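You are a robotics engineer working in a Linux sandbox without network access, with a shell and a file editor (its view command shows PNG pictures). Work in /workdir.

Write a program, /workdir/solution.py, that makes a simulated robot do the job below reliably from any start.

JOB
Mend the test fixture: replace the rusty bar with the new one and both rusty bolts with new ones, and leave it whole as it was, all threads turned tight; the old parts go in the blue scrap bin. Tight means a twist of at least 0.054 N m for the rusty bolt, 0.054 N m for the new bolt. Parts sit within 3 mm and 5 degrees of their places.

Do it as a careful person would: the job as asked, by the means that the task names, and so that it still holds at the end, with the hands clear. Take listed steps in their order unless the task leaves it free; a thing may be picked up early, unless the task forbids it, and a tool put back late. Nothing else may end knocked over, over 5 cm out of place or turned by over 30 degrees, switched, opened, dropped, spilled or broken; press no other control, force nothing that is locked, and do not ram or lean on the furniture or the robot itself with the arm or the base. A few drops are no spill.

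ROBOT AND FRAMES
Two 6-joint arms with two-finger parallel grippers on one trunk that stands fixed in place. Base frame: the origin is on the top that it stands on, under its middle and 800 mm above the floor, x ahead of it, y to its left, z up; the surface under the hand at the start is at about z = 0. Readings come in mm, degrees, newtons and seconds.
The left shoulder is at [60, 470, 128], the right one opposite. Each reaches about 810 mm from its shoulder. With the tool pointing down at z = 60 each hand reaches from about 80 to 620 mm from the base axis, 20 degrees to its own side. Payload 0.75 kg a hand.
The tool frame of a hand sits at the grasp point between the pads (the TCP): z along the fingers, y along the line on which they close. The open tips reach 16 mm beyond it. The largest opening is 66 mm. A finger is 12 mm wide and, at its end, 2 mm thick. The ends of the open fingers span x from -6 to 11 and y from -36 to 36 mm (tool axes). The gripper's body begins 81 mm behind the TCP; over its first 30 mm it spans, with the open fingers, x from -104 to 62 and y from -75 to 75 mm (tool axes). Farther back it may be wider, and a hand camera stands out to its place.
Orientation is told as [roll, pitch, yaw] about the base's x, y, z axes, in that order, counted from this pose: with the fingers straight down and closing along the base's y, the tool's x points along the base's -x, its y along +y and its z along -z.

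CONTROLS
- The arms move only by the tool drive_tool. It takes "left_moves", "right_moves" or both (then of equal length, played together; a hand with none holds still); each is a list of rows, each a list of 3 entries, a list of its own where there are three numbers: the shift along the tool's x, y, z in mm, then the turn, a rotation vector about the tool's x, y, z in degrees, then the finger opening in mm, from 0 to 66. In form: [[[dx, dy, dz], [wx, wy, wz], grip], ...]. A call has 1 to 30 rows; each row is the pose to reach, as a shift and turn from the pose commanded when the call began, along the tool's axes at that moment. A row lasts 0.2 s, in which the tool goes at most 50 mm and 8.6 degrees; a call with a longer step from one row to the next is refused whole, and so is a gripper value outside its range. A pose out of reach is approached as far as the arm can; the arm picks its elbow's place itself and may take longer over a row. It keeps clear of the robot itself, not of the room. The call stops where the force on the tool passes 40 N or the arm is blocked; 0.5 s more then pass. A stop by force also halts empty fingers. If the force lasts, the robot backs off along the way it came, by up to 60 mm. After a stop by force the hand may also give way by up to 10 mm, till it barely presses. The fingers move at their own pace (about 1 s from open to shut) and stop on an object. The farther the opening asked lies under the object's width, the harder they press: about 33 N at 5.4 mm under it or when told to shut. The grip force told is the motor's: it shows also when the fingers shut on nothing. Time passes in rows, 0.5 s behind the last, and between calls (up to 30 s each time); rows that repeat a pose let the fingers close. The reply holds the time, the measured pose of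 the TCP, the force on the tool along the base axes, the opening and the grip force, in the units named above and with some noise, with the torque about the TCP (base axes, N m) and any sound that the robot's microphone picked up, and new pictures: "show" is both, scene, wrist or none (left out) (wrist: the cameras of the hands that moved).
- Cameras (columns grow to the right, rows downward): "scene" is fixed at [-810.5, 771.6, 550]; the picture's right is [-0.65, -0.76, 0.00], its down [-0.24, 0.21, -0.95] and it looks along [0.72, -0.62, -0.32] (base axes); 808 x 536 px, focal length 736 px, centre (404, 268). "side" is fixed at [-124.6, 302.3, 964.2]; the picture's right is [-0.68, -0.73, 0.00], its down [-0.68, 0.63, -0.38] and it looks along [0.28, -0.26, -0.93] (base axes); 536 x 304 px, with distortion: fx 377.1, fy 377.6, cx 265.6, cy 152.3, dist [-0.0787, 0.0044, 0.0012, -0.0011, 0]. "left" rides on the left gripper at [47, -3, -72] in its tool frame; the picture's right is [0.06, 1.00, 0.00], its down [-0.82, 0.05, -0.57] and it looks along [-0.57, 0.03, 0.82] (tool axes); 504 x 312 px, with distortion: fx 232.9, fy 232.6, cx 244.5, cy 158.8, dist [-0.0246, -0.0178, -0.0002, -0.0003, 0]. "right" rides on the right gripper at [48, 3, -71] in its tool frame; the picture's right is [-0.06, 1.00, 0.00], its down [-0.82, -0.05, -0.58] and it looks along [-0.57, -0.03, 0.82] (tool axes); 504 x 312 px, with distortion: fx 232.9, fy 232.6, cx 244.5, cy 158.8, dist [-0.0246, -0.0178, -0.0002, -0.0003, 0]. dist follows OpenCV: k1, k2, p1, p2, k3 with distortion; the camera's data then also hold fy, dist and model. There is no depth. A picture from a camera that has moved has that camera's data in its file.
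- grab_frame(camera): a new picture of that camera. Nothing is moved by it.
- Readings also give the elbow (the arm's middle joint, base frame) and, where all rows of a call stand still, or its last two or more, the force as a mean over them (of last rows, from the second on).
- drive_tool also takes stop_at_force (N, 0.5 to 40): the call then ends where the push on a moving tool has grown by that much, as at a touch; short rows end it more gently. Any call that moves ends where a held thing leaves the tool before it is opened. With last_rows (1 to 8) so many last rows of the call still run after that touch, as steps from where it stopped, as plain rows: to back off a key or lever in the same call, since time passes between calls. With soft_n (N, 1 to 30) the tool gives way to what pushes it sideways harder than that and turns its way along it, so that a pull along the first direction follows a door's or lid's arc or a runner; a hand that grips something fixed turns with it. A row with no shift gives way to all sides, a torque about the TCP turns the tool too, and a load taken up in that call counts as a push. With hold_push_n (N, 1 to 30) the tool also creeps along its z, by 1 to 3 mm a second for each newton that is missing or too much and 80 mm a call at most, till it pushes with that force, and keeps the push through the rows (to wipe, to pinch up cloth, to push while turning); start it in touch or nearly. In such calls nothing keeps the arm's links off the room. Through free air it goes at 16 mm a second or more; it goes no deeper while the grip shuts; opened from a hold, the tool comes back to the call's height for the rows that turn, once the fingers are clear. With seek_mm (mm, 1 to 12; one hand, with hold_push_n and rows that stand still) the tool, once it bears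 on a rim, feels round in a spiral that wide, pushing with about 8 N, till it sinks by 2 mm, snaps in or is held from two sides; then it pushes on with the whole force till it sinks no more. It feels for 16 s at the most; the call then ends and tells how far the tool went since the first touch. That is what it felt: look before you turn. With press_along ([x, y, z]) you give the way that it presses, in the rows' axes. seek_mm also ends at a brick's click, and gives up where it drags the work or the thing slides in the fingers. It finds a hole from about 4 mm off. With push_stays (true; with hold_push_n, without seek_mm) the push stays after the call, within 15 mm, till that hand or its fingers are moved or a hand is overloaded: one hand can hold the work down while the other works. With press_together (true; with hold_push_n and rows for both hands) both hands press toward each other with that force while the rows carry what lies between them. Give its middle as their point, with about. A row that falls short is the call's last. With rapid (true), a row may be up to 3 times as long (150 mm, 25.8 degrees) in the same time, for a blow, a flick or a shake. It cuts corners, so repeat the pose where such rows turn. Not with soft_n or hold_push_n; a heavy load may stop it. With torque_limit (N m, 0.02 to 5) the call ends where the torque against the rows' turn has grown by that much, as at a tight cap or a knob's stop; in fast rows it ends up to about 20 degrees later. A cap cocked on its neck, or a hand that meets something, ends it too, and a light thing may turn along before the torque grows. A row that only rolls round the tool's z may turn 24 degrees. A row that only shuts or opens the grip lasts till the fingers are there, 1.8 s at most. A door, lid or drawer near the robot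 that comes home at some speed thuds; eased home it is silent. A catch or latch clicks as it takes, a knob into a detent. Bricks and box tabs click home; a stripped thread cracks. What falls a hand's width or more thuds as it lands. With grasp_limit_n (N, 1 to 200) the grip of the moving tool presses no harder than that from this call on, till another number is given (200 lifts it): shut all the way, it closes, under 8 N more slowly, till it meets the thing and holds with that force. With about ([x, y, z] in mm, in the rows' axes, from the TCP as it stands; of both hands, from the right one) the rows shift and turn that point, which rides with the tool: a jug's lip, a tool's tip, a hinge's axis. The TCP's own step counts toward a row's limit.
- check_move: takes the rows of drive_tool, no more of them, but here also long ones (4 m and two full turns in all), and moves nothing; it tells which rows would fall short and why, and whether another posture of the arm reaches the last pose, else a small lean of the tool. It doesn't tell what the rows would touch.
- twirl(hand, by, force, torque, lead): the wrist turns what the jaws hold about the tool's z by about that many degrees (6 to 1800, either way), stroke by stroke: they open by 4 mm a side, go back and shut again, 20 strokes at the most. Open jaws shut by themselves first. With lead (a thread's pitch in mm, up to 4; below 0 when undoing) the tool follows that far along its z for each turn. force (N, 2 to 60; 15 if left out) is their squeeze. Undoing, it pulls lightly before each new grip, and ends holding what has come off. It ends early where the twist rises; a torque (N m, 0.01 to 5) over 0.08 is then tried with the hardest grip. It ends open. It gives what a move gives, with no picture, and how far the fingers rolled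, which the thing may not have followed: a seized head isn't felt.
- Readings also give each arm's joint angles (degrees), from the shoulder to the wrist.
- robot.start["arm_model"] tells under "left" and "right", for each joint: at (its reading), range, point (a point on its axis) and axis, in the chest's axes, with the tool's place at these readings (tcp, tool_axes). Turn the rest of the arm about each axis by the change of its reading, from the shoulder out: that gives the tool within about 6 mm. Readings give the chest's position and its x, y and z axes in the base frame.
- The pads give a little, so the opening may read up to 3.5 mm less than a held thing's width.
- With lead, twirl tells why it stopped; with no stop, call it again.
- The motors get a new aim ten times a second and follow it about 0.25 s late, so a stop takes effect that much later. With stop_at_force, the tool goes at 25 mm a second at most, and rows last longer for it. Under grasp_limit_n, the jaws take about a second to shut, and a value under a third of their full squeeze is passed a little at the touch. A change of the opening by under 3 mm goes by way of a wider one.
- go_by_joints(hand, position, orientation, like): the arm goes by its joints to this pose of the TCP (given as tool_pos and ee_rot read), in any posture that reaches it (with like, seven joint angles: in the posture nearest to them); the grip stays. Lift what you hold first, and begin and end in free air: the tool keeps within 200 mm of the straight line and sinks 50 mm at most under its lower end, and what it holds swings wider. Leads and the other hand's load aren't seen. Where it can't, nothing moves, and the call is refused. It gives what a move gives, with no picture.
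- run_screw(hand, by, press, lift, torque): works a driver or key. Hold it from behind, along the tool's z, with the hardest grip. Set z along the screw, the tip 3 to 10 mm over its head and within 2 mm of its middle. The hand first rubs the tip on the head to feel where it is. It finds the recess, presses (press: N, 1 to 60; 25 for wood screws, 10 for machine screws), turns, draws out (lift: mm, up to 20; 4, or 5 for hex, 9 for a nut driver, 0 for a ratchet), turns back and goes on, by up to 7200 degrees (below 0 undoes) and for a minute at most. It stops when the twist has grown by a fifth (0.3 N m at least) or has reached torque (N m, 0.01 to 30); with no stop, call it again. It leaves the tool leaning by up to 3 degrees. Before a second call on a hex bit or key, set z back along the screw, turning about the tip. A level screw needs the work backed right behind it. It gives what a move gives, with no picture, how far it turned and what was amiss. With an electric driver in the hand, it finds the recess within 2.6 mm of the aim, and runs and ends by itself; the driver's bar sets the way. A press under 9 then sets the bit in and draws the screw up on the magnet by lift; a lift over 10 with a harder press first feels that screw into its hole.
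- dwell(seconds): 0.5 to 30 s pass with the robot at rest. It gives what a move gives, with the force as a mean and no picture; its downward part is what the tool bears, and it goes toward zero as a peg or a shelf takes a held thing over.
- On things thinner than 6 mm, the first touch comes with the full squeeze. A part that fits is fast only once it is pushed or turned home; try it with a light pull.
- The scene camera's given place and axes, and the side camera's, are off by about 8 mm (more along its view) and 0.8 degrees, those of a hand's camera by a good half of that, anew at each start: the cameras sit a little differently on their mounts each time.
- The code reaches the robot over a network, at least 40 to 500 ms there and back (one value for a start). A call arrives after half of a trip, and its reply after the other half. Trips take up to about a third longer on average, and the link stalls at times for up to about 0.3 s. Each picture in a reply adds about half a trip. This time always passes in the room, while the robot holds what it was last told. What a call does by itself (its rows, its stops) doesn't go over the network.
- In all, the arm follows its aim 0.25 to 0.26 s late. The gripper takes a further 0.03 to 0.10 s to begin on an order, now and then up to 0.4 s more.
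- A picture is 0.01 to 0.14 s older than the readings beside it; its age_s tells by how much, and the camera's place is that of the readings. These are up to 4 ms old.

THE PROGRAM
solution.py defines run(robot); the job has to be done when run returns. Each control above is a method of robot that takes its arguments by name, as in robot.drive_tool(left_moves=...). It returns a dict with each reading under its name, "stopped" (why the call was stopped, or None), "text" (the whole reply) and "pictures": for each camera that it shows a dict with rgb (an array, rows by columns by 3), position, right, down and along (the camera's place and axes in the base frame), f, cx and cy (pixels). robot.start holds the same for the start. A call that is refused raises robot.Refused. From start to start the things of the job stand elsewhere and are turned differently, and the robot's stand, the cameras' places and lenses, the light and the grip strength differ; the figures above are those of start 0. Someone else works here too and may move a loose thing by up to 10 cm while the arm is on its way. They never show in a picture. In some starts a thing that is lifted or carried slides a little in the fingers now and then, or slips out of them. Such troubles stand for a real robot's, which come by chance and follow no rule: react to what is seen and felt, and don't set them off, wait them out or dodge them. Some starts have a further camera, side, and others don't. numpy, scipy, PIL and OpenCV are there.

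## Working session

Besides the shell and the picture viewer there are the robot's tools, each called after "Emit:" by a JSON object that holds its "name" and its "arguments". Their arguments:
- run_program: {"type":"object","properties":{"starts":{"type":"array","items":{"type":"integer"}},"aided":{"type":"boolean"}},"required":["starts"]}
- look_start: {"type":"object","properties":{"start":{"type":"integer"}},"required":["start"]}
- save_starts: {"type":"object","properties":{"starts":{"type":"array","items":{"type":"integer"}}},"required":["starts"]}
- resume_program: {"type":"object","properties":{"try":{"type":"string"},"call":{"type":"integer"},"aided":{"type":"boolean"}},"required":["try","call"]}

Start 0 reads:
t: 0.0
left_tool_pos: [272.9, 225.1, 304.5]
left_ee_rot: [0.6, 0.5, 0.0]
left_contact_force: [0.1, -0.8, -0.2]
left_torque: [0.01, 0.02, -0.01]
left_opening: 65.9
left_grasp_force: 0.0
left_joint angles: [49.0, -4.4, 0.0, 80.4, 0.1, 104.8, 49.0]
left_elbow: [86.6, 445.1, 432.8]
right_tool_pos: [289.1, -4.4, 224.8]
right_ee_rot: [-0.9, 0.5, 0.2]
right_contact_force: [0.6, 0.4, 0.8]
right_torque: [0.03, -0.05, 0.0]
right_opening: 66.3
right_grasp_force: 0.1
right_joint angles: [63.8, 41.8, 0.0, 26.3, 0.0, 113.0, 63.6]
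right_elbow: [166.9, -249.8, 311.0]
chest position: [-0.2, -0.1, 128.0]
chest axes: [[1.0, 0.0, 0.0], [0.0, 1.0, 0.0], [0.0, 0.0, 1.0]]
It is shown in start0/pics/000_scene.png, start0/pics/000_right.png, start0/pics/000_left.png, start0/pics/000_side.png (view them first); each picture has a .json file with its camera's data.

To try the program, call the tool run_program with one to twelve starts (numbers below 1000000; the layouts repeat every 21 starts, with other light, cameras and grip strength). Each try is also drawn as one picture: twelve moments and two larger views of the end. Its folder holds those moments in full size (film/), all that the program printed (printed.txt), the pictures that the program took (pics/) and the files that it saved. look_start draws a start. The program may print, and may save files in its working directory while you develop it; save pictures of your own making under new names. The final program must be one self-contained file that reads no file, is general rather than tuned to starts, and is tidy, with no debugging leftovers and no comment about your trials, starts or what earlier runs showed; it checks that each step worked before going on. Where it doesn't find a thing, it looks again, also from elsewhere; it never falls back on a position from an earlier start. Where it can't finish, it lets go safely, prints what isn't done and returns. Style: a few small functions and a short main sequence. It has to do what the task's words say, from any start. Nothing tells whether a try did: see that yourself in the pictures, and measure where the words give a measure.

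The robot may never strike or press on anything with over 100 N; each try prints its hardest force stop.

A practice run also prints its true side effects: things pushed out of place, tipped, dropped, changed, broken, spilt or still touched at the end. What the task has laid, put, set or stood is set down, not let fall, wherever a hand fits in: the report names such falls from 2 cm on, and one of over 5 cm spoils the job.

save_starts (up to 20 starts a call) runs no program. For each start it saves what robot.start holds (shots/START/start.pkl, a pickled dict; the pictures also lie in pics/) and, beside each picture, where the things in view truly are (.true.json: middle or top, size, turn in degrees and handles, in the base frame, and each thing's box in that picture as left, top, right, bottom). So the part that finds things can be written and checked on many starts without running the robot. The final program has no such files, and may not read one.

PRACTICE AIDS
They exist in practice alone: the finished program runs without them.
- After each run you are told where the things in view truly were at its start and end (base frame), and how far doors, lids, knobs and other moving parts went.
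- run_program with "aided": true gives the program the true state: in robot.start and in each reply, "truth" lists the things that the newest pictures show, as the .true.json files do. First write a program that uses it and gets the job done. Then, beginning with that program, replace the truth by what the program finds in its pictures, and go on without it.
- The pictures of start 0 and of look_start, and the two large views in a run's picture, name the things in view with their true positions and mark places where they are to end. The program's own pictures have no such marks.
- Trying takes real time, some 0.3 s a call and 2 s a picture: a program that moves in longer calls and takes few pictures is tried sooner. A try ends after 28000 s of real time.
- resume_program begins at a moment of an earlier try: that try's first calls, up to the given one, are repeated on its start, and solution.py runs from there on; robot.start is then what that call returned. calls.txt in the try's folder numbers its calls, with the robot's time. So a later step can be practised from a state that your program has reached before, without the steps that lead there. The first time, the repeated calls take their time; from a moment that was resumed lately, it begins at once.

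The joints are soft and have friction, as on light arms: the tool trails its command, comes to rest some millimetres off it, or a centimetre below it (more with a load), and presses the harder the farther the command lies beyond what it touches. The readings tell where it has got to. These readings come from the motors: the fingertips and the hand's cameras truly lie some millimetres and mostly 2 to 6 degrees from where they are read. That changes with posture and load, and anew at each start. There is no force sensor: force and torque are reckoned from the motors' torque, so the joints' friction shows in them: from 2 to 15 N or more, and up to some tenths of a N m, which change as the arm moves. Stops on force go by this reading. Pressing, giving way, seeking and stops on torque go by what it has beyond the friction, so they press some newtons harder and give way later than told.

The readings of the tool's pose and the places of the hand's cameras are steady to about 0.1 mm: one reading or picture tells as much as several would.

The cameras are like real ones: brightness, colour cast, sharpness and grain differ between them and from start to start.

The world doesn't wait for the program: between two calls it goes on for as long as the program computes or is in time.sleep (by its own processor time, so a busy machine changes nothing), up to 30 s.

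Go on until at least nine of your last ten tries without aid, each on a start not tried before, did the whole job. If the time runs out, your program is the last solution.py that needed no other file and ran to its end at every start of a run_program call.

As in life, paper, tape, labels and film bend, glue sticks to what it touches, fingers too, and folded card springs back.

```bash
cd /workdir; ls -laR . | head -50; cat start0/pics/*.json; nproc; free -g; python3 -c "import cv2, scipy, numpy; print(cv2.__version__, scipy.__version__, numpy.__version__)"; pip list 2>/dev/null
```

```text
.:
total 16
drwxr-xr-x  4 agent agent 4096 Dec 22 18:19 .
drwxr-xr-x 22 root  root  4096 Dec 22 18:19 ..
drwxr-xr-x  2 agent agent 4096 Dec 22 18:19 pics
drwxr-xr-x  3 agent agent 4096 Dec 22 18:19 start0

./pics:
total 8
drwxr-xr-x 2 agent agent 4096 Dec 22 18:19 .
drwxr-xr-x 4 agent agent 4096 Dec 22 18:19 ..

./start0:
total 12
drwxr-xr-x 3 agent agent 4096 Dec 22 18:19 .
drwxr-xr-x 4 agent agent 4096 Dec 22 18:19 ..
drwxr-xr-x 2 agent agent 4096 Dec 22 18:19 pics

./start0/pics:
total 1300
drwxr-xr-x 2 agent agent   4096 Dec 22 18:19 .
drwxr-xr-x 3 agent agent   4096 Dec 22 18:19 ..
-rw-r--r-- 1 agent agent    274 Jan  1  1970 000_left.json
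-rw-r--r-- 1 agent agent 207563 Jan  1  1970 000_left.png
-rw-r--r-- 1 agent agent    277 Jan  1  1970 000_right.json
-rw-r--r-- 1 agent agent 201599 Jan  1  1970 000_right.png
-rw-r--r-- 1 agent agent    194 Jan  1  1970 000_scene.json
-rw-r--r-- 1 agent agent 632531 Jan  1  1970 000_scene.png
-rw-r--r-- 1 agent agent    274 Jan  1  1970 000_side.json
-rw-r--r-- 1 agent agent 257222 Jan  1  1970 000_side.png
{"position": [226.5, 220.8, 376.4], "right": [-0.059, 0.9982, 0.0124], "down": [0.8221, 0.0415, 0.5679], "along": [0.5662, 0.0437, -0.8231], "f": 232.9, "cx": 244.5, "cy": 158.8, "fy": 232.6, "dist": [-0.0246, -0.0178, -0.0002, -0.0003, 0], "model": "radial", "age_s": 0.12}{"position": [242.0, -0.9, 295.6], "right": [0.0585, 0.9981, -0.0146], "down": [0.8215, -0.0398, 0.5689], "along": [0.5673, -0.0453, -0.8223], "f": 232.9, "cx": 244.5, "cy": 158.8, "fy": 232.6, "dist": [-0.0246, -0.0178, -0.0002, -0.0003, 0], "model": "radial", "age_s": 0.124}{"position": [-810.5, 771.6, 550.0], "right": [-0.6494, -0.7604, 0.0], "down": [-0.2406, 0.2055, -0.9486], "along": [0.7214, -0.616, -0.3164], "f": 736.3, "cx": 404.0, "cy": 268.0, "age_s": 0.1}{"position": [-124.6, 302.3, 964.2], "right": [-0.6819, -0.7314, 0.0], "down": [-0.6766, 0.6308, -0.3799], "along": [0.2779, -0.259, -0.925], "f": 377.1, "cx": 265.6, "cy": 152.3, "fy": 377.6, "dist": [-0.0787, 0.0044, 0.0012, -0.0011, 0], "model": "radial", "age_s": 0.102}2
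               total        used        free      shared  buff/cache   available
Mem:               3           0           3           0           0           3
Swap:              0           0           0
4.12.0 1.16.1 2.3.5
```

View /workdir/start0/pics/000_scene.png

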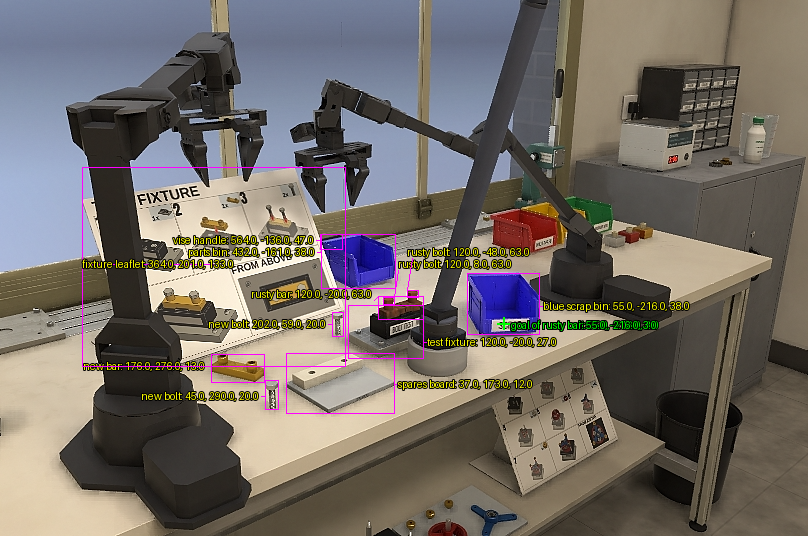

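View /workdir/start0/pics/000_right.png

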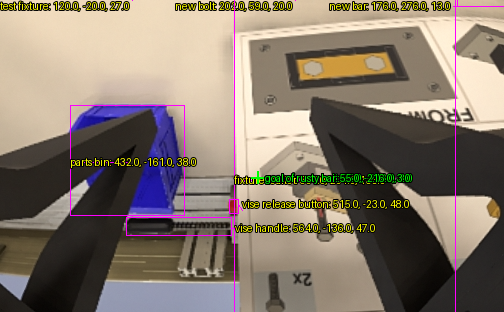

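View /workdir/start0/pics/000_left.png

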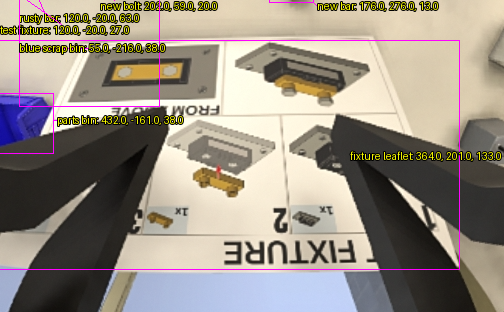

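View /workdir/start0/pics/000_side.png

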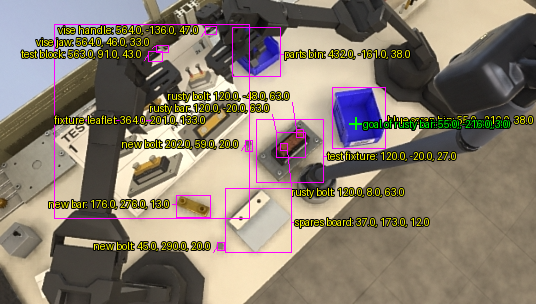

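Emit:
{"name": "save_starts", "arguments": {"starts": [0,1,2,3,4,5,6,7,8,9,10,11,12,13,14,15,16,17,18,19]}}

```text
shots/0: start.pkl, pics/000_scene.true.json, pics/000_right.true.json, pics/000_left.true.json, pics/000_side.true.json
shots/1: start.pkl, pics/000_scene.true.json, pics/000_right.true.json, pics/000_left.true.json, pics/000_side.true.json
shots/2: start.pkl, pics/000_scene.true.json, pics/000_right.true.json, pics/000_left.true.json, pics/000_side.true.json
shots/3: start.pkl, pics/000_scene.true.json, pics/000_right.true.json, pics/000_left.true.json, pics/000_side.true.json
shots/4: start.pkl, pics/000_scene.true.json, pics/000_right.true.json, pics/000_left.true.json, pics/000_side.true.json
shots/5: start.pkl, pics/000_scene.true.json, pics/000_right.true.json, pics/000_left.true.json, pics/000_side.true.json
shots/6: start.pkl, pics/000_scene.true.json, pics/000_right.true.json, pics/000_left.true.json, pics/000_side.true.json
shots/7: start.pkl, pics/000_scene.true.json, pics/000_right.true.json, pics/000_left.true.json, pics/000_side.true.json
shots/8: start.pkl, pics/000_scene.true.json, pics/000_right.true.json, pics/000_left.true.json, pics/000_side.true.json
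shots/9: start.pkl, pics/000_scene.true.json, pics/000_right.true.json, pics/000_left.true.json, pics/000_side.true.json
shots/10: start.pkl, pics/000_scene.true.json, pics/000_right.true.json, pics/000_left.true.json, pics/000_side.true.json
shots/11: start.pkl, pics/000_scene.true.json, pics/000_right.true.json, pics/000_left.true.json, pics/000_side.true.json
shots/12: start.pkl, pics/000_scene.true.json, pics/000_right.true.json, pics/000_left.true.json, pics/000_side.true.json
shots/13: start.pkl, pics/000_scene.true.json, pics/000_right.true.json, pics/000_left.true.json, pics/000_side.true.json
shots/14: start.pkl, pics/000_scene.true.json, pics/000_right.true.json, pics/000_left.true.json, pics/000_side.true.json
shots/15: start.pkl, pics/000_scene.true.json, pics/000_right.true.json, pics/000_left.true.json, pics/000_side.true.json
shots/16: start.pkl, pics/000_scene.true.json, pics/000_right.true.json, pics/000_left.true.json, pics/000_side.true.json
shots/17: start.pkl, pics/000_scene.true.json, pics/000_right.true.json, pics/000_left.true.json, pics/000_side.true.json
shots/18: start.pkl, pics/000_scene.true.json, pics/000_right.true.json, pics/000_left.true.json, pics/000_side.true.json
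shots/19: start.pkl, pics/000_scene.true.json, pics/000_right.true.json, pics/000_left.true.json, pics/000_side.true.json
```

Emit:
{"name": "look_start", "arguments": {"start": 1}}

```text
t: 0.0
left_tool_pos: [376.8, 395.7, 283.5]
left_ee_rot: [0.3, 0.8, -0.1]
left_contact_force: [0.6, 0.9, -0.3]
left_torque: [-0.01, -0.04, 0.02]
left_opening: 66.0
left_grasp_force: 0.0
left_joint angles: [13.2, -5.1, 0.0, 85.3, -0.1, 100.7, 13.1]
left_elbow: [93.1, 462.5, 432.8]
right_tool_pos: [288.3, -12.8, 224.5]
right_ee_rot: [-0.9, 0.5, 0.2]
right_contact_force: [0.3, 1.3, 0.3]
right_torque: [-0.05, -0.02, -0.04]
right_opening: 66.1
right_grasp_force: 0.0
right_joint angles: [63.4, 37.5, 0.0, 34.2, 0.1, 109.3, 63.2]
right_elbow: [162.1, -264.7, 330.0]
chest position: [0.1, -0.1, 127.9]
chest axes: [[1.0, -0.0002, 0.0], [0.0002, 1.0, 0.0], [0.0, 0.0, 1.0]]
pictures: runs/002_start1/pics/000_scene.png, runs/002_start1/pics/000_right.png, runs/002_start1/pics/000_left.png, runs/002_start1/pics/000_side.png
```

```bash
cd /workdir; ls -R shots/0 runs; cat shots/0/pics/000_scene.true.json; echo; cat shots/0/pics/000_side.true.json; echo; python3 -c "
import pickle
d=pickle.load(open('shots/0/start.pkl','rb'))
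for k,v in d.items():
    if k=='pictures':
        for c,p in v.items(): print(c,{a:(b if a!='rgb' else b.shape) for a,b in p.items()})
    else: print(k,':',v)
"
```

```text
runs:
002_start1

runs/002_start1:
pics

runs/002_start1/pics:
000_left.json
000_left.png
000_right.json
000_right.png
000_scene.json
000_scene.png
000_side.json
000_side.png

shots/0:
pics
start.pkl

shots/0/pics:
000_left.json
000_left.png
000_left.true.json
000_right.json
000_right.png
000_right.true.json
000_scene.json
000_scene.png
000_scene.true.json
000_side.json
000_side.png
000_side.true.json
{"time_s": 0.0, "things": [{"name": "new bar", "centre": [176.0, 276.0, 13.0], "size": [84.0, 26.0, 26.0], "yaw": -154.0, "tilt": 0, "foot_top_z": [0.0, 26.0], "box": [211, 354, 264, 382]}, {"name": "new bolt", "centre": [202.0, 59.0, 20.0], "size": [17.0, 20.0, 41.0], "yaw": 3.0, "tilt": 0, "foot_top_z": [0.0, 41.0], "box": [332, 312, 343, 336]}, {"name": "new bolt", "centre": [45.0, 290.0, 20.0], "size": [17.0, 20.0, 41.0], "yaw": 25.0, "tilt": 0, "foot_top_z": [0.0, 41.0], "box": [265, 380, 278, 409]}, {"name": "rusty bar", "centre": [120.0, -20.0, 63.0], "size": [84.0, 26.0, 26.0], "yaw": -90.0, "tilt": 0, "foot_top_z": [50.0, 76.0], "box": [378, 296, 423, 319]}, {"name": "rusty bolt", "centre": [120.0, 8.0, 63.0], "size": [17.0, 20.0, 41.0], "yaw": -90.0, "tilt": 0, "foot_top_z": [42.0, 83.0], "box": [383, 297, 394, 304]}, {"name": "rusty bolt", "centre": [120.0, -48.0, 63.0], "size": [17.0, 20.0, 41.0], "yaw": -90.0, "tilt": 0, "foot_top_z": [42.0, 83.0], "box": [407, 290, 418, 297]}, {"name": "blue scrap bin", "top": [55.0, -216.0, 3.0], "size": [88.0, 104.0], "yaw": -123.0}, {"name": "fixture leaflet", "centre": [364.0, 201.0, 133.0], "size": [420.0, 193.0, 265.0], "yaw": -86.0, "tilt": 0, "foot_top_z":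 [0.0, 265.0], "box": [82, 167, 345, 366]}, {"name": "test fixture", "centre": [120.0, -20.0, 27.0], "size": [170.0, 90.0, 54.0], "yaw": -90.0, "tilt": 0, "foot_top_z": [0.0, 54.0], "box": [348, 305, 423, 358]}, {"name": "vise release button", "centre": [515.0, -23.0, 48.0], "handles": [[511.0, -23.0, 48.0]], "moves": "slides", "axis": [1.0, 0.0, 0.0], "now": -0.0, "shut_open": [0.0, 6.0]}, {"name": "parts bin", "centre": [432.0, -161.0, 38.0], "size": [105.0, 139.0, 76.0], "yaw": -92.0, "tilt": 0, "foot_top_z": [0.0, 76.0], "box": [321, 234, 395, 288]}, {"name": "vise jaw", "centre": [564.0, 46.0, 33.0], "handles": [[564.0, 50.0, 58.0]], "moves": "slides", "axis": [0.0, -1.0, 0.0], "now": 61.6, "shut_open": [0.0, 97.0]}, {"name": "test block", "centre": [563.0, 91.0, 43.0], "size": [62.0, 56.0, 67.0], "yaw": -90.0, "tilt": 0, "foot_top_z": [9.0, 76.0]}, {"name": "vise handle", "centre": [564.0, -136.0, 47.0], "handles": [[564.0, -175.0, 47.0]], "moves": "turns", "axis": [0.0, -1.0, 0.0], "pivot": [564.0, 35.0, 47.0], "now": 0.0, "shut_open": [0.0, 360.0], "box": [320, 234, 342, 249]}, {"name": "blue scrap bin", "centre": [55.0, -216.0, 38.0], "size": [105.0, 139.0, 76.0], "yaw": -123.0, "tilt": 0, "foot_top_z": [0.0, 76.0], "box": [467, 273, 539, 334]}, {"name": "spares board", "centre": [37.0, 173.0, 12.0], "size": [130.0, 110.0, 24.0], "yaw": -88.0, "tilt": 0, "foot_top_z": [0.0, 24.0], "box": [286, 353, 394, 413]}]}
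{"time_s": 0.0, "things": [{"name": "new bar", "centre": [176.0, 276.0, 13.0], "size": [84.0, 26.0, 26.0], "yaw": -154.0, "tilt": 0, "foot_top_z": [0.0, 26.0], "box": [176, 195, 210, 217]}, {"name": "new bolt", "centre": [202.0, 59.0, 20.0], "size": [17.0, 20.0, 41.0], "yaw": 3.0, "tilt": 0, "foot_top_z": [0.0, 41.0], "box": [245, 140, 252, 151]}, {"name": "new bolt", "centre": [45.0, 290.0, 20.0], "size": [17.0, 20.0, 41.0], "yaw": 25.0, "tilt": 0, "foot_top_z": [0.0, 41.0], "box": [217, 242, 224, 250]}, {"name": "rusty bar", "centre": [120.0, -20.0, 63.0], "size": [84.0, 26.0, 26.0], "yaw": -90.0, "tilt": 0, "foot_top_z": [50.0, 76.0], "box": [276, 132, 305, 157]}, {"name": "rusty bolt", "centre": [120.0, 8.0, 63.0], "size": [17.0, 20.0, 41.0], "yaw": -90.0, "tilt": 0, "foot_top_z": [42.0, 83.0], "box": [280, 143, 287, 150]}, {"name": "rusty bolt", "centre": [120.0, -48.0, 63.0], "size": [17.0, 20.0, 41.0], "yaw": -90.0, "tilt": 0, "foot_top_z": [42.0, 83.0], "box": [296, 129, 303, 137]}, {"name": "blue scrap bin", "top": [55.0, -216.0, 3.0], "size": [88.0, 104.0], "yaw": -123.0}, {"name": "fixture leaflet", "centre": [364.0, 201.0, 133.0], "size": [420.0, 193.0, 265.0], "yaw": -86.0, "tilt": 0, "foot_top_z": [0.0, 265.0], "box": [54, 24, 249, 218]}, {"name": "test fixture", "centre": [120.0, -20.0, 27.0], "size": [170.0, 90.0, 54.0], "yaw": -90.0, "tilt": 0, "foot_top_z": [0.0, 54.0], "box": [256, 119, 323, 182]}, {"name": "vise release button", "centre": [515.0, -23.0, 48.0], "handles": [[511.0, -23.0, 48.0]], "moves": "slides", "axis": [1.0, 0.0, 0.0], "now": -0.0, "shut_open": [0.0, 6.0]}, {"name": "parts bin", "centre": [432.0, -161.0, 38.0], "size": [105.0, 139.0, 76.0], "yaw": -92.0, "tilt": 0, "foot_top_z": [0.0, 76.0], "box": [232, 27, 280, 76]}, {"name": "vise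 jaw", "centre": [564.0, 46.0, 33.0], "handles": [[564.0, 50.0, 58.0]], "moves": "slides", "axis": [0.0, -1.0, 0.0], "now": 61.6, "shut_open": [0.0, 97.0], "box": [156, 45, 168, 52]}, {"name": "test block", "centre": [563.0, 91.0, 43.0], "size": [62.0, 56.0, 67.0], "yaw": -90.0, "tilt": 0, "foot_top_z": [9.0, 76.0], "box": [148, 51, 162, 61]}, {"name": "vise handle", "centre": [564.0, -136.0, 47.0], "handles": [[564.0, -175.0, 47.0]], "moves": "turns", "axis": [0.0, -1.0, 0.0], "pivot": [564.0, 35.0, 47.0], "now": 0.0, "shut_open": [0.0, 360.0], "box": [205, 26, 216, 34]}, {"name": "blue scrap bin", "centre": [55.0, -216.0, 38.0], "size": [105.0, 139.0, 76.0], "yaw": -123.0, "tilt": 0, "foot_top_z": [0.0, 76.0], "box": [332, 87, 385, 148]}, {"name": "spares board", "centre": [37.0, 173.0, 12.0], "size": [130.0, 110.0, 24.0], "yaw": -88.0, "tilt": 0, "foot_top_z": [0.0, 24.0], "box": [225, 188, 291, 252]}]}
stopped : None
text : t: 0.0
left_tool_pos: [272.9, 225.1, 304.5]
left_ee_rot: [0.6, 0.5, 0.0]
left_contact_force: [0.1, -0.8, -0.2]
left_torque: [0.01, 0.02, -0.01]
left_opening: 65.9
left_grasp_force: 0.0
left_joint angles: [49.0, -4.4, 0.0, 80.4, 0.1, 104.8, 49.0]
left_elbow: [86.6, 445.1, 432.8]
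right_tool_pos: [289.1, -4.4, 224.8]
right_ee_rot: [-0.9, 0.5, 0.2]
right_contact_force: [0.6, 0.4, 0.8]
right_torque: [0.03, -0.05, 0.0]
right_opening: 66.3
right_grasp_force: 0.1
right_joint angles: [63.8, 41.8, 0.0, 26.3, 0.0, 113.0, 63.6]
right_elbow: [166.9, -249.8, 311.0]
chest position: [-0.2, -0.1, 128.0]
chest axes: [[1.0, 0.0, 0.0], [0.0, 1.0, 0.0], [0.0, 0.0, 1.0]]
t : 0.0
left_tool_pos : [272.9, 225.1, 304.5]
left_ee_rot : [0.6, 0.5, 0.0]
left_contact_force : [0.1, -0.8, -0.2]
left_torque : [0.01, 0.02, -0.01]
left_opening : 65.9
left_grasp_force : 0.0
left_joint angles : [49.0, -4.4, 0.0, 80.4, 0.1, 104.8, 49.0]
left_elbow : [86.6, 445.1, 432.8]
right_tool_pos : [289.1, -4.4, 224.8]
right_ee_rot : [-0.9, 0.5, 0.2]
right_contact_force : [0.6, 0.4, 0.8]
right_torque : [0.03, -0.05, 0.0]
right_opening : 66.3
right_grasp_force : 0.1
right_joint angles : [63.8, 41.8, 0.0, 26.3, 0.0, 113.0, 63.6]
right_elbow : [166.9, -249.8, 311.0]
chest position : [-0.2, -0.1, 128.0]
chest axes : [[1.0, 0.0, 0.0], [0.0, 1.0, 0.0], [0.0, 0.0, 1.0]]
scene {'position': array([-810.5,  771.6,  550. ]), 'right': array([-0.6494, -0.7604,  0.    ]), 'down': array([-0.2406,  0.2055, -0.9486]), 'along': array([ 0.7214, -0.616 , -0.3164]), 'f': 736.3, 'cx': 404.0, 'cy': 268.0, 'age_s': 0.1, 'rgb': (536, 808, 3)}
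right {'position': array([242. ,  -0.9, 295.6]), 'right': array([ 0.0585,  0.9981, -0.0146]), 'down': array([ 0.8215, -0.0398,  0.5689]), 'along': array([ 0.5673, -0.0453, -0.8223]), 'f': 232.9, 'cx': 244.5, 'cy': 158.8, 'fy': 232.6, 'dist': array([-0.0246, -0.0178, -0.0002, -0.0003,  0.    ]), 'model': 'radial', 'age_s': 0.124, 'rgb': (312, 504, 3)}
left {'position': array([226.5, 220.8, 376.4]), 'right': array([-0.059 ,  0.9982,  0.0124]), 'down': array([0.8221, 0.0415, 0.5679]), 'along': array([ 0.5662,  0.0437, -0.8231]), 'f': 232.9, 'cx': 244.5, 'cy': 158.8, 'fy': 232.6, 'dist': array([-0.0246, -0.0178, -0.0002, -0.0003,  0.    ]), 'model': 'radial', 'age_s': 0.12, 'rgb': (312, 504, 3)}
side {'position': array([-124.6,  302.3,  964.2]), 'right': array([-0.6819, -0.7314,  0.    ]), 'down': array([-0.6766,  0.6308, -0.3799]), 'along': array([ 0.2779, -0.259 , -0.925 ]), 'f': 377.1, 'cx': 265.6, 'cy': 152.3, 'fy': 377.6, 'dist': array([-0.0787,  0.0044,  0.0012, -0.0011,  0.    ]), 'model': 'radial', 'age_s': 0.102, 'rgb': (304, 536, 3)}
arm_model : {'left': {'at': [48.96, -4.39, 0.0, 80.39, 0.08, 104.82, 48.97], 'range': [[-175.0, 175.0], [-104.0, 70.0], [0.0, 0.0], [2.0, 178.0], [-175.0, 175.0], [-105.0, 126.0], [-175.0, 175.0]], 'point': [[60.0, 470.0, -48.0], [60.0, 470.0, 0.0], [60.0, 470.0, 0.0], [83.9, 442.5, 303.7], [211.3, 296.2, 352.1], [275.0, 223.0, 376.3], [273.9, 224.0, 271.6]], 'axis': [[0.0, 0.0, -1.0], [0.7543, 0.6566, 0.0], [0.0, 0.0, 0.0], [0.7543, 0.6566, 0.0], [-0.637, 0.7319, -0.242], [0.7545, 0.6563, -0.0013], [0.0103, -0.0099, 0.9999]], 'slides': [False, False, False, False, False, False, False], 'tcp': [273.0, 225.0, 176.6], 'tool_axes': [[-1.0, -0.0006, 0.0095], [-0.0005, 1.0, 0.0099], [-0.0095, 0.0099, -0.9999]]}, 'right': {'at': [63.78, 41.76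, 0.0, 26.28, 0.05, 113.0, 63.59], 'range': [[-175.0, 175.0], [-104.0, 70.0], [0.0, 0.0], [2.0, 178.0], [-175.0, 175.0], [-105.0, 126.0], [-175.0, 175.0]], 'point': [[60.0, -470.0, -48.0], [60.0, -470.0, 0.0], [60.0, -470.0, 0.0], [167.9, -250.9, 184.2], [249.9, -84.5, 259.0], [290.9, -1.3, 296.4], [289.9, -3.0, 191.6]], 'axis': [[0.0, 0.0, 1.0], [-0.8971, 0.4419, 0.0], [0.0, 0.0, 0.0], [-0.8971, 0.4419, 0.0], [0.4098, 0.832, 0.3741], [-0.8972, 0.4416, 0.0008], [-0.0087, -0.0159, -0.9998]], 'slides': [False, False, False, False, False, False, False], 'tcp': [289.2, -4.5, 96.7], 'tool_axes': [[-1.0, -0.0027, 0.008], [-0.0028, 0.9999, -0.0159], [-0.0079, -0.0159, -0.9998]]}}
```

Emit:
{"name": "save_starts", "arguments": {"starts": [20,21,22,23,24,25,26,27,28,29,30,31,32,33,34,35,36,37,38,39]}}

```text
shots/20: start.pkl, pics/000_scene.true.json, pics/000_right.true.json, pics/000_left.true.json, pics/000_side.true.json
shots/21: start.pkl, pics/000_scene.true.json, pics/000_right.true.json, pics/000_left.true.json, pics/000_side.true.json
shots/22: start.pkl, pics/000_scene.true.json, pics/000_right.true.json, pics/000_left.true.json, pics/000_side.true.json
shots/23: start.pkl, pics/000_scene.true.json, pics/000_right.true.json, pics/000_left.true.json, pics/000_side.true.json
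shots/24: start.pkl, pics/000_scene.true.json, pics/000_right.true.json, pics/000_left.true.json, pics/000_side.true.json
shots/25: start.pkl, pics/000_scene.true.json, pics/000_right.true.json, pics/000_left.true.json, pics/000_side.true.json
shots/26: start.pkl, pics/000_scene.true.json, pics/000_right.true.json, pics/000_left.true.json, pics/000_side.true.json
shots/27: start.pkl, pics/000_scene.true.json, pics/000_right.true.json, pics/000_left.true.json, pics/000_side.true.json
shots/28: start.pkl, pics/000_scene.true.json, pics/000_right.true.json, pics/000_left.true.json, pics/000_side.true.json
shots/29: start.pkl, pics/000_scene.true.json, pics/000_right.true.json, pics/000_left.true.json, pics/000_side.true.json
shots/30: start.pkl, pics/000_scene.true.json, pics/000_right.true.json, pics/000_left.true.json, pics/000_side.true.json
shots/31: start.pkl, pics/000_scene.true.json, pics/000_right.true.json, pics/000_left.true.json, pics/000_side.true.json
shots/32: start.pkl, pics/000_scene.true.json, pics/000_right.true.json, pics/000_left.true.json, pics/000_side.true.json
shots/33: start.pkl, pics/000_scene.true.json, pics/000_right.true.json, pics/000_left.true.json, pics/000_side.true.json
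shots/34: start.pkl, pics/000_scene.true.json, pics/000_right.true.json, pics/000_left.true.json, pics/000_side.true.json
shots/35: start.pkl, pics/000_scene.true.json, pics/000_right.true.json, pics/000_left.true.json, pics/000_side.true.json
shots/36: start.pkl, pics/000_scene.true.json, pics/000_right.true.json, pics/000_left.true.json, pics/000_side.true.json
shots/37: start.pkl, pics/000_scene.true.json, pics/000_right.true.json, pics/000_left.true.json, pics/000_side.true.json
shots/38: start.pkl, pics/000_scene.true.json, pics/000_right.true.json, pics/000_left.true.json, pics/000_side.true.json
shots/39: start.pkl, pics/000_scene.true.json, pics/000_right.true.json, pics/000_left.true.json, pics/000_side.true.json
```

```bash
cd /workdir; mkdir -p dev tmp; cat > dev/summ.py <<'E'
import json,pickle,glob,numpy as np,sys
for s in range(0,40):
    d=pickle.load(open(f'shots/{s}/start.pkl','rb'))
    th=json.load(open(f'shots/{s}/pics/000_scene.true.json'))['things']
    print(s,'L',d['left_tool_pos'],'R',d['right_tool_pos'],'side' in d, d['scene']['position'],d['scene']['rgb'].shape,d['scene']['f'],d['left']['rgb'].shape, d['left']['f'],d['chest position'])
    if s<23:
      print('   ',' | '.join(f"{t['name']} {[int(x) for x in t['centre']]} {t.get('yaw')} t{t.get('tilt')}" for t in th if 'centre' in t and not t['name'].startswith('vise') and t['name']!='test block'))
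E
python3 dev/summ.py
```

```text
Traceback (most recent call last):
  File "/workdir/dev/summ.py", line 5, in <module>
    print(s,'L',d['left_tool_pos'],'R',d['right_tool_pos'],'side' in d, d['scene']['position'],d['scene']['rgb'].shape,d['scene']['f'],d['left']['rgb'].shape, d['left']['f'],d['chest position'])
                                                                        ~^^^^^^^^^
KeyError: 'scene'
```

```bash
cd /workdir; sed -i "s/d\['scene'\]/d['pictures']['scene']/g; s/d\['left'\]/d['pictures']['left']/g; s/'side' in d/'side' in d['pictures']/" dev/summ.py; python3 dev/summ.py
```

```text
0 L [272.9, 225.1, 304.5] R [289.1, -4.4, 224.8] True [-810.5  771.6  550. ] (536, 808, 3) 736.3 (312, 504, 3) 232.9 [-0.2, -0.1, 128.0]
    new bar [176, 276, 13] -154.0 t0 | new bolt [202, 59, 20] 3.0 t0 | new bolt [45, 290, 20] 25.0 t0 | rusty bar [120, -20, 63] -90.0 t0 | rusty bolt [120, 8, 63] -90.0 t0 | rusty bolt [120, -48, 63] -90.0 t0 | fixture leaflet [364, 201, 133] -86.0 t0 | test fixture [120, -20, 27] -90.0 t0 | parts bin [432, -161, 38] -92.0 t0 | blue scrap bin [55, -216, 38] -123.0 t0 | spares board [37, 173, 12] -88.0 t0
1 L [376.8, 395.7, 283.5] R [288.3, -12.8, 224.5] True [-565.2 -878.3  571.1] (536, 808, 3) 736.3 (312, 504, 3) 232.9 [0.1, -0.1, 127.9]
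    new bar [43, 230, 21] -67.0 t0 | new bolt [218, 219, 20] 158.0 t0 | new bolt [197, 131, 20] -139.0 t0 | rusty bar [120, 30, 63] -90.0 t0 | rusty bolt [120, 58, 63] -90.0 t0 | rusty bolt [120, 2, 63] -90.0 t0 | fixture leaflet [368, 180, 133] -91.0 t0 | parts bin [432, -111, 38] -92.0 t0 | test fixture [120, 30, 27] -90.0 t0 | blue scrap bin [168, -165, 38] -73.0 t0 | long bolt [555, 124, 89] -90.0 t0 | short bolt [390, 692, 70] -82.0 t0
2 L [348.4, 56.3, 224.5] R [275.7, -222.1, 298.9] True [-485.8 -620.5  419.8] (536, 808, 3) 734.3 (312, 504, 3) 232.9 [0.3, 0.1, 128.0]
    new bar [84, 161, 21] -178.0 t0 | new bolt [214, 214, 20] -151.0 t0 | new bolt [224, -138, 20] 163.0 t0 | rusty bar [120, -70, 63] -90.0 t0 | rusty bolt [120, -42, 63] -90.0 t0 | rusty bolt [120, -98, 63] -90.0 t0 | fixture leaflet [377, 142, 133] -94.0 t0 | long bolt [555, 24, 89] -90.0 t0 | spares board [130, 112, 12] -101.0 t0 | parts bin [432, -211, 38] -92.0 t0 | test fixture [120, -70, 27] -90.0 t0 | blue scrap bin [57, -293, 38] -104.0 t0
3 L [287.3, 26.0, 224.7] R [269.3, -229.3, 318.8] True [-479.5  649.7  312.7] (536, 808, 3) 725.7 (312, 504, 3) 232.9 [-0.1, 0.0, 128.1]
    new bar [23, 158, 18] 123.0 t8 | new bolt [158, 40, 20] 27.0 t0 | new bolt [96, 141, 28] 178.0 t0 | rusty bar [120, -70, 63] -90.0 t0 | rusty bolt [120, -42, 63] -90.0 t0 | rusty bolt [120, -98, 63] -90.0 t0 | fixture leaflet [333, 180, 133] -84.0 t0 | test fixture [120, -70, 27] -90.0 t0 | spares board [100, 130, 12] -90.0 t0 | long bolt [555, 24, 89] -90.0 t0 | parts bin [432, -211, 38] -92.0 t0 | blue scrap bin [49, -290, 38] -95.0 t0
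4 L [278.8, 74.5, 268.2] R [304.0, -180.0, 255.1] True [-488.4  535.2  436. ] (536, 808, 3) 736.3 (312, 504, 3) 232.9 [-0.2, 0.0, 128.0]
    new bar [152, 207, 18] -29.0 t28 | new bolt [58, 251, 20] -58.0 t0 | new bolt [128, 55, 20] -34.0 t0 | rusty bar [120, -70, 63] -90.0 t0 | rusty bolt [120, -42, 63] -90.0 t0 | rusty bolt [120, -98, 63] -90.0 t0 | fixture leaflet [350, 126, 133] -87.0 t0 | parts bin [432, -211, 38] -92.0 t0 | blue scrap bin [138, -262, 38] -114.0 t0 | spares board [100, 130, 12] -90.0 t0 | test fixture [120, -70, 27] -90.0 t0
5 L [268.1, 107.3, 285.1] R [331.4, -120.1, 258.2] True [-187.2 -715.8  382.8] (536, 808, 3) 713.5 (312, 504, 3) 232.9 [0.1, 0.1, 127.8]
    new bar [223, 52, 13] -83.0 t0 | new bolt [231, 140, 20] 88.0 t0 | new bolt [219, 186, 20] -162.0 t0 | rusty bar [120, -20, 63] -90.0 t0 | rusty bolt [120, 8, 63] -90.0 t0 | rusty bolt [120, -48, 63] -90.0 t0 | fixture leaflet [371, 136, 133] -86.0 t0 | parts bin [432, -161, 38] -92.0 t0 | blue scrap bin [136, -220, 38] -64.0 t0 | test fixture [120, -20, 27] -90.0 t0 | spares board [113, 229, 12] -86.0 t0
6 L [306.6, 385.6, 266.9] R [395.3, -469.4, 203.3] True [ -742.  -1004.6   611.3] (536, 808, 3) 736.3 (312, 504, 3) 232.9 [0.2, 0.2, 128.2]
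    new bar [-6, 274, 18] -27.0 t6 | new bolt [180, 226, 20] 170.0 t0 | new bolt [202, 326, 20] 34.0 t0 | rusty bar [120, 30, 63] -90.0 t0 | rusty bolt [120, 58, 63] -90.0 t0 | rusty bolt [120, 2, 63] -90.0 t0 | parts bin [365, -590, 38] -90.0 t0 | medium bolt [383, -558, 7] -112.0 t86 | fixture leaflet [331, 280, 133] -90.0 t0 | short bolt [371, -580, 14] -139.0 t111 | short bolt [375, -578, 8] -123.0 t84 | medium bolt [383, -584, 7] -124.0 t86 | medium bolt [352, -576, 8] -8.0 t86 | pin rack [222, -635, 11] -90.0 t0 | short bolt [390, 692, 70] -82.0 t0
7 L [336.1, 402.2, 257.8] R [395.4, -469.4, 203.1] True [ -994.3 -1254.3   762.5] (536, 808, 3) 736.3 (312, 504, 3) 232.9 [0.0, 0.1, 128.0]
    new bar [168, 305, 17] 89.0 t22 | new bolt [22, 237, 20] -108.0 t0 | new bolt [32, 294, 20] 10.0 t0 | rusty bar [120, 30, 63] -90.0 t0 | rusty bolt [120, 58, 63] -90.0 t0 | rusty bolt [120, 2, 63] -90.0 t0 | parts bin [365, -590, 38] -90.0 t0 | medium bolt [383, -558, 7] -112.0 t86 | short bolt [371, -580, 14] -139.0 t111 | fixture leaflet [315, 269, 133] -90.0 t0 | short bolt [375, -578, 8] -123.0 t84 | medium bolt [383, -584, 7] -124.0 t86 | medium bolt [352, -576, 8] -8.0 t86 | pin rack [222, -635, 11] -90.0 t0 | short bolt [390, 692, 70] -82.0 t0
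8 L [335.9, 105.2, 225.4] R [330.7, -255.4, 260.7] True [-742.9  712.7  653.1] (536, 808, 3) 736.3 (312, 504, 3) 232.9 [0.0, 0.1, 127.9]
    new bar [26, 252, 13] 120.0 t0 | new bolt [25, 90, 20] 30.0 t0 | new bolt [211, 24, 20] -147.0 t0 | rusty bar [120, -70, 63] -90.0 t0 | rusty bolt [120, -42, 63] -90.0 t0 | rusty bolt [120, -98, 63] -90.0 t0 | fixture leaflet [353, 89, 133] -86.0 t0 | parts bin [432, -211, 38] -92.0 t0 | blue scrap bin [141, -258, 38] -106.0 t0 | spares board [110, 122, 12] -90.0 t0 | test fixture [120, -70, 27] -90.0 t0
9 L [331.0, 254.9, 227.1] R [289.2, -3.7, 226.6] True [-261.5 -693.   346.9] (536, 808, 3) 706.1 (312, 504, 3) 232.9 [-0.1, -0.0, 127.9]
    new bar [205, 29, 13] 79.0 t0 | new bolt [170, 147, 20] 173.0 t0 | new bolt [215, 318, 20] 112.0 t0 | rusty bar [120, 30, 63] -90.0 t0 | rusty bolt [120, 58, 63] -90.0 t0 | rusty bolt [120, 2, 63] -90.0 t0 | fixture leaflet [369, 205, 133] -86.0 t0 | parts bin [432, -111, 38] -92.0 t0 | test fixture [120, 30, 27] -90.0 t0 | long bolt [555, 124, 89] -90.0 t0 | blue scrap bin [77, -203, 38] -70.0 t0
10 L [328.4, 129.6, 276.3] R [321.3, -146.7, 259.7] True [-272.8  671.1  448.9] (536, 808, 3) 715.6 (312, 504, 3) 232.9 [0.1, 0.1, 127.9]
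    new bar [77, 182, 21] -124.0 t0 | new bolt [124, 257, 20] -83.0 t0 | new bolt [203, 5, 20] -165.0 t0 | rusty bar [120, -70, 63] -90.0 t0 | rusty bolt [120, -42, 63] -90.0 t0 | rusty bolt [120, -98, 63] -90.0 t0 | fixture leaflet [340, 108, 133] -91.0 t0 | parts bin [432, -211, 38] -92.0 t0 | blue scrap bin [180, -286, 38] -66.0 t0 | long bolt [555, 24, 89] -90.0 t0 | test fixture [120, -70, 27] -90.0 t0 | spares board [116, 121, 12] -101.0 t0
11 L [350.5, 41.5, 224.9] R [344.9, -284.6, 288.2] True [-176.3 -109.6  977.3] (536, 808, 3) 647.8 (312, 504, 3) 232.9 [-0.0, 0.1, 128.0]
    new bar [81, 203, 21] -178.0 t0 | new bolt [203, -38, 20] -89.0 t0 | new bolt [78, 51, 20] -33.0 t0 | rusty bar [120, -70, 63] -90.0 t0 | rusty bolt [120, -42, 63] -90.0 t0 | rusty bolt [120, -98, 63] -90.0 t0 | fixture leaflet [371, 161, 133] -95.0 t0 | parts bin [432, -211, 38] -92.0 t0 | spares board [131, 155, 12] -73.0 t0 | test fixture [120, -70, 27] -90.0 t0 | blue scrap bin [65, -257, 38] -81.0 t0
12 L [396.7, 469.6, 282.0] R [314.6, -392.6, 288.5] True [-513.5  746.6  549.5] (536, 808, 3) 699.8 (312, 504, 3) 232.9 [-0.2, 0.0, 128.0]
    new bar [-3, 170, 13] 29.0 t0 | new bolt [220, 64, 20] 54.0 t0 | new bolt [210, -50, 20] -46.0 t0 | rusty bar [120, -120, 63] -90.0 t0 | rusty bolt [120, -92, 63] -90.0 t0 | rusty bolt [120, -148, 63] -90.0 t0 | short bolt [390, 542, 70] -82.0 t0 | sash bolt [673, 494, 236] None tNone | blue scrap bin [171, -307, 38] -97.0 t0 | parts bin [432, -261, 38] -92.0 t0 | sun gear [535, 560, 11] -176.0 t0 | sash lever [670, 520, 117] None tNone | gauge slider [595, 738, 202] None tNone
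13 L [338.4, 460.9, 323.3] R [395.1, -471.2, 203.2] True [-462.3 -779.5  416.8] (536, 808, 3) 644.7 (312, 504, 3) 232.9 [-0.1, -0.1, 127.9]
    new bar [65, 230, 21] -107.0 t0 | new bolt [227, 104, 20] 27.0 t0 | new bolt [136, 310, 7] 34.0 t84 | rusty bar [120, 30, 63] -90.0 t0 | rusty bolt [120, 58, 63] -90.0 t0 | rusty bolt [120, 2, 63] -90.0 t0 | parts bin [365, -590, 38] -90.0 t0 | medium bolt [383, -558, 7] -112.0 t86 | short bolt [371, -580, 14] -139.0 t111 | short bolt [375, -578, 8] -123.0 t84 | medium bolt [352, -576, 8] -8.0 t86 | medium bolt [383, -584, 7] -124.0 t86 | pin rack [222, -635, 11] -90.0 t0 | fixture leaflet [377, 244, 133] -89.0 t0 | short bolt [390, 692, 70] -82.0 t0
14 L [326.1, 135.5, 265.3] R [328.6, -126.4, 225.8] True [-337.1  674.2  416.3] (536, 808, 3) 736.3 (312, 504, 3) 232.9 [-0.0, -0.1, 127.9]
    new bar [199, 214, 13] -111.0 t0 | new bolt [52, 106, 28] -94.0 t0 | new bolt [132, 233, 20] -118.0 t0 | rusty bar [120, -70, 63] -90.0 t0 | rusty bolt [120, -42, 63] -90.0 t0 | rusty bolt [120, -98, 63] -90.0 t0 | fixture leaflet [364, 135, 133] -92.0 t0 | parts bin [432, -211, 38] -92.0 t0 | test fixture [120, -70, 27] -90.0 t0 | blue scrap bin [104, -259, 38] -82.0 t0 | spares board [26, 153, 12] -69.0 t0
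15 L [274.7, 87.2, 282.9] R [312.5, -164.5, 247.6] True [-280.9  671.5  424.8] (536, 808, 3) 703.1 (312, 504, 3) 232.9 [-0.1, -0.0, 128.0]
    new bar [137, 258, 13] 175.0 t0 | new bolt [71, 132, 28] -145.0 t0 | new bolt [218, 72, 20] -23.0 t0 | rusty bar [120, -70, 63] -90.0 t0 | rusty bolt [120, -42, 63] -90.0 t0 | rusty bolt [120, -98, 63] -90.0 t0 | fixture leaflet [353, 82, 133] -87.0 t0 | parts bin [432, -211, 38] -92.0 t0 | test fixture [120, -70, 27] -90.0 t0 | blue scrap bin [125, -296, 38] -119.0 t0 | spares board [92, 140, 12] -102.0 t0
16 L [322.4, 143.5, 225.7] R [353.1, -222.0, 226.6] True [-231.  -710.2  497.5] (536, 808, 3) 691.5 (312, 504, 3) 232.9 [-0.0, -0.0, 128.2]
    new bar [100, 283, 13] -118.0 t0 | new bolt [225, 30, 20] 165.0 t0 | new bolt [229, 155, 20] 92.0 t0 | rusty bar [120, -70, 63] -90.0 t0 | rusty bolt [120, -42, 63] -90.0 t0 | rusty bolt [120, -98, 63] -90.0 t0 | fixture leaflet [385, 139, 133] -93.0 t0 | parts bin [432, -211, 38] -92.0 t0 | long bolt [555, 24, 89] -90.0 t0 | spares board [105, 118, 12] -97.0 t0 | blue scrap bin [93, -278, 38] -117.0 t0 | test fixture [120, -70, 27] -90.0 t0
17 L [329.7, 127.2, 269.9] R [363.7, -204.0, 226.0] True [-572.2 -913.7  509.5] (536, 808, 3) 736.3 (312, 504, 3) 232.9 [0.0, 0.1, 128.0]
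    new bar [220, 142, 13] 52.0 t0 | new bolt [86, 234, 20] 40.0 t0 | new bolt [148, 47, 20] 45.0 t0 | rusty bar [120, -70, 63] -90.0 t0 | rusty bolt [120, -42, 63] -90.0 t0 | rusty bolt [120, -98, 63] -90.0 t0 | fixture leaflet [380, 81, 133] -88.0 t0 | parts bin [432, -211, 38] -92.0 t0 | blue scrap bin [98, -241, 38] -103.0 t0 | spares board [100, 130, 12] -90.0 t0 | test fixture [120, -70, 27] -90.0 t0
18 L [260.7, 370.6, 299.6] R [395.5, -470.4, 203.5] True [ -863.8 -1329.1   707. ] (536, 808, 3) 736.3 (312, 504, 3) 232.9 [0.0, -0.0, 128.1]
    new bar [82, 197, 21] -98.0 t0 | new bolt [182, 177, 20] 95.0 t0 | new bolt [89, 328, 20] -152.0 t0 | rusty bar [120, 30, 63] -90.0 t0 | rusty bolt [120, 58, 63] -90.0 t0 | rusty bolt [120, 2, 63] -90.0 t0 | parts bin [365, -590, 38] -90.0 t0 | medium bolt [383, -558, 7] -112.0 t86 | short bolt [371, -580, 14] -139.0 t111 | short bolt [375, -578, 8] -123.0 t84 | medium bolt [383, -584, 7] -124.0 t86 | medium bolt [352, -576, 8] -8.0 t86 | fixture leaflet [345, 246, 133] -96.0 t0 | pin rack [222, -635, 11] -90.0 t0 | spares board [85, 217, 12] -98.0 t0
19 L [339.2, 92.0, 225.1] R [346.5, -232.9, 256.1] True [-472.1 -619.1  364.6] (536, 808, 3) 727.0 (312, 504, 3) 232.9 [0.0, -0.1, 127.9]
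    new bar [130, 259, 13] 103.0 t0 | new bolt [105, 40, 20] 93.0 t0 | new bolt [168, 66, 20] -172.0 t0 | rusty bar [120, -70, 63] -90.0 t0 | rusty bolt [120, -42, 63] -90.0 t0 | rusty bolt [120, -98, 63] -90.0 t0 | fixture leaflet [343, 176, 133] -95.0 t0 | parts bin [432, -211, 38] -92.0 t0 | long bolt [555, 24, 89] -90.0 t0 | spares board [100, 130, 12] -90.0 t0 | test fixture [120, -70, 27] -90.0 t0 | blue scrap bin [36, -261, 38] -108.0 t0
20 L [342.3, 443.4, 250.8] R [395.3, -470.5, 203.3] True [-577.9 -707.5  423.4] (536, 808, 3) 626.8 (312, 504, 3) 232.9 [-0.1, -0.1, 128.0]
    new bar [28, 243, 19] 22.0 t8 | new bolt [205, 254, 20] 70.0 t0 | new bolt [203, 170, 20] 32.0 t0 | rusty bar [120, 30, 63] -90.0 t0 | rusty bolt [120, 58, 63] -90.0 t0 | rusty bolt [120, 2, 63] -90.0 t0 | parts bin [365, -590, 38] -90.0 t0 | medium bolt [383, -558, 7] -112.0 t86 | short bolt [371, -580, 14] -139.0 t111 | short bolt [375, -578, 8] -123.0 t84 | medium bolt [383, -584, 7] -124.0 t86 | medium bolt [352, -576, 8] -8.0 t86 | fixture leaflet [358, 251, 133] -94.0 t0 | pin rack [222, -635, 11] -90.0 t0 | short bolt [390, 692, 70] -82.0 t0
21 L [386.1, 311.4, 263.6] R [288.8, -12.8, 224.4] True [-288.3 -658.   515. ] (536, 808, 3) 706.8 (312, 504, 3) 232.9 [0.1, 0.1, 128.1]
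    new bar [176, 276, 13] -154.0 t0 | new bolt [202, 59, 20] 3.0 t0 | new bolt [45, 290, 20] 25.0 t0 | rusty bar [120, -20, 63] -90.0 t0 | rusty bolt [120, 8, 63] -90.0 t0 | rusty bolt [120, -48, 63] -90.0 t0 | fixture leaflet [364, 201, 133] -86.0 t0 | test fixture [120, -20, 27] -90.0 t0 | parts bin [432, -161, 38] -92.0 t0 | long bolt [555, 74, 89] -90.0 t0 | blue scrap bin [55, -216, 38] -123.0 t0
22 L [298.0, 402.6, 278.0] R [395.3, -469.7, 203.1] True [-484.5 -775.2  422.1] (536, 808, 3) 634.9 (312, 504, 3) 232.9 [0.2, 0.2, 128.1]
    new bar [43, 230, 21] -67.0 t0 | new bolt [218, 219, 20] 158.0 t0 | new bolt [197, 131, 20] -139.0 t0 | rusty bar [120, 30, 63] -90.0 t0 | rusty bolt [120, 58, 63] -90.0 t0 | rusty bolt [120, 2, 63] -90.0 t0 | parts bin [365, -590, 38] -90.0 t0 | medium bolt [383, -558, 7] -112.0 t86 | short bolt [371, -580, 14] -139.0 t111 | short bolt [375, -578, 8] -123.0 t84 | medium bolt [352, -576, 8] -8.0 t86 | medium bolt [383, -584, 7] -124.0 t86 | fixture leaflet [368, 180, 133] -91.0 t0 | pin rack [222, -635, 11] -90.0 t0 | short bolt [390, 692, 70] -82.0 t0
23 L [350.0, 43.7, 224.5] R [363.9, -275.9, 226.8] True [-312.3  643.2  521.2] (536, 808, 3) 703.1 (312, 504, 3) 232.9 [0.1, 0.0, 127.9]
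24 L [345.7, 70.3, 224.6] R [363.7, -286.9, 254.6] True [-722.3 1358.5  523.9] (536, 808, 3) 736.3 (312, 504, 3) 232.9 [0.1, 0.0, 127.9]
25 L [325.9, 134.8, 225.8] R [326.8, -132.4, 225.9] True [-689.5  758.9  606.8] (536, 808, 3) 736.3 (312, 504, 3) 232.9 [0.1, 0.1, 127.9]
26 L [328.6, 127.4, 226.2] R [340.3, -91.5, 225.1] True [-277.9  644.4  430.8] (536, 808, 3) 736.3 (312, 504, 3) 232.9 [0.1, 0.0, 127.9]
27 L [269.1, 320.9, 352.3] R [395.4, -469.7, 203.3] True [-509.1 -757.1  520.9] (536, 808, 3) 613.5 (312, 504, 3) 232.9 [0.0, -0.1, 127.9]
28 L [265.5, 323.8, 354.3] R [289.2, 1.7, 224.7] True [-582.1 -480.5  392.5] (536, 808, 3) 736.3 (312, 504, 3) 232.9 [0.1, -0.1, 127.9]
29 L [349.3, 46.2, 224.7] R [362.6, -206.6, 226.5] True [-521.6  483.3  484.1] (536, 808, 3) 710.6 (312, 504, 3) 232.9 [0.1, -0.0, 128.1]
30 L [330.2, 256.5, 277.3] R [289.5, -0.6, 221.7] True [-522.9 -859.8  641.4] (536, 808, 3) 736.3 (312, 504, 3) 232.9 [-0.1, -0.0, 127.9]
31 L [337.6, 101.4, 225.0] R [313.1, -162.0, 226.2] True [-520.3  884.6  613.1] (536, 808, 3) 736.3 (312, 504, 3) 232.9 [-0.1, -0.1, 127.9]
32 L [350.0, 43.0, 225.0] R [368.4, -348.5, 267.2] True [-213.4  728.6  539.1] (536, 808, 3) 736.3 (312, 504, 3) 232.9 [-0.0, -0.1, 127.9]
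33 L [396.5, 469.5, 267.4] R [312.8, -358.3, 273.4] True [-471.5  784.4  530.7] (536, 808, 3) 706.2 (312, 504, 3) 232.9 [-0.0, 0.0, 128.1]
34 L [377.2, 427.5, 279.8] R [395.3, -471.1, 203.1] True [ -630.7 -1549.4   493.2] (536, 808, 3) 736.3 (312, 504, 3) 232.9 [-0.1, -0.2, 127.9]
35 L [314.8, 159.6, 226.2] R [318.8, -149.7, 225.8] True [-418.5  625.3  417.1] (536, 808, 3) 736.3 (312, 504, 3) 232.9 [-0.1, -0.0, 128.2]
36 L [337.0, 102.0, 225.0] R [322.8, -142.2, 253.3] True [-273.   684.6  338.1] (536, 808, 3) 736.3 (312, 504, 3) 232.9 [0.0, -0.0, 128.1]
37 L [330.6, 123.9, 271.2] R [321.8, -145.1, 226.1] True [-583.5 -900.3  567.8] (536, 808, 3) 736.3 (312, 504, 3) 232.9 [0.1, 0.1, 128.2]
38 L [326.3, 135.4, 250.1] R [360.6, -209.9, 226.2] True [-574.1 -896.4  549.8] (536, 808, 3) 736.3 (312, 504, 3) 232.9 [-0.0, 0.1, 128.1]
39 L [305.2, 373.7, 258.9] R [395.5, -470.4, 203.5] True [ -563.9 -1072.3   604.8] (536, 808, 3) 736.3 (312, 504, 3) 232.9 [0.0, -0.0, 127.9]
```

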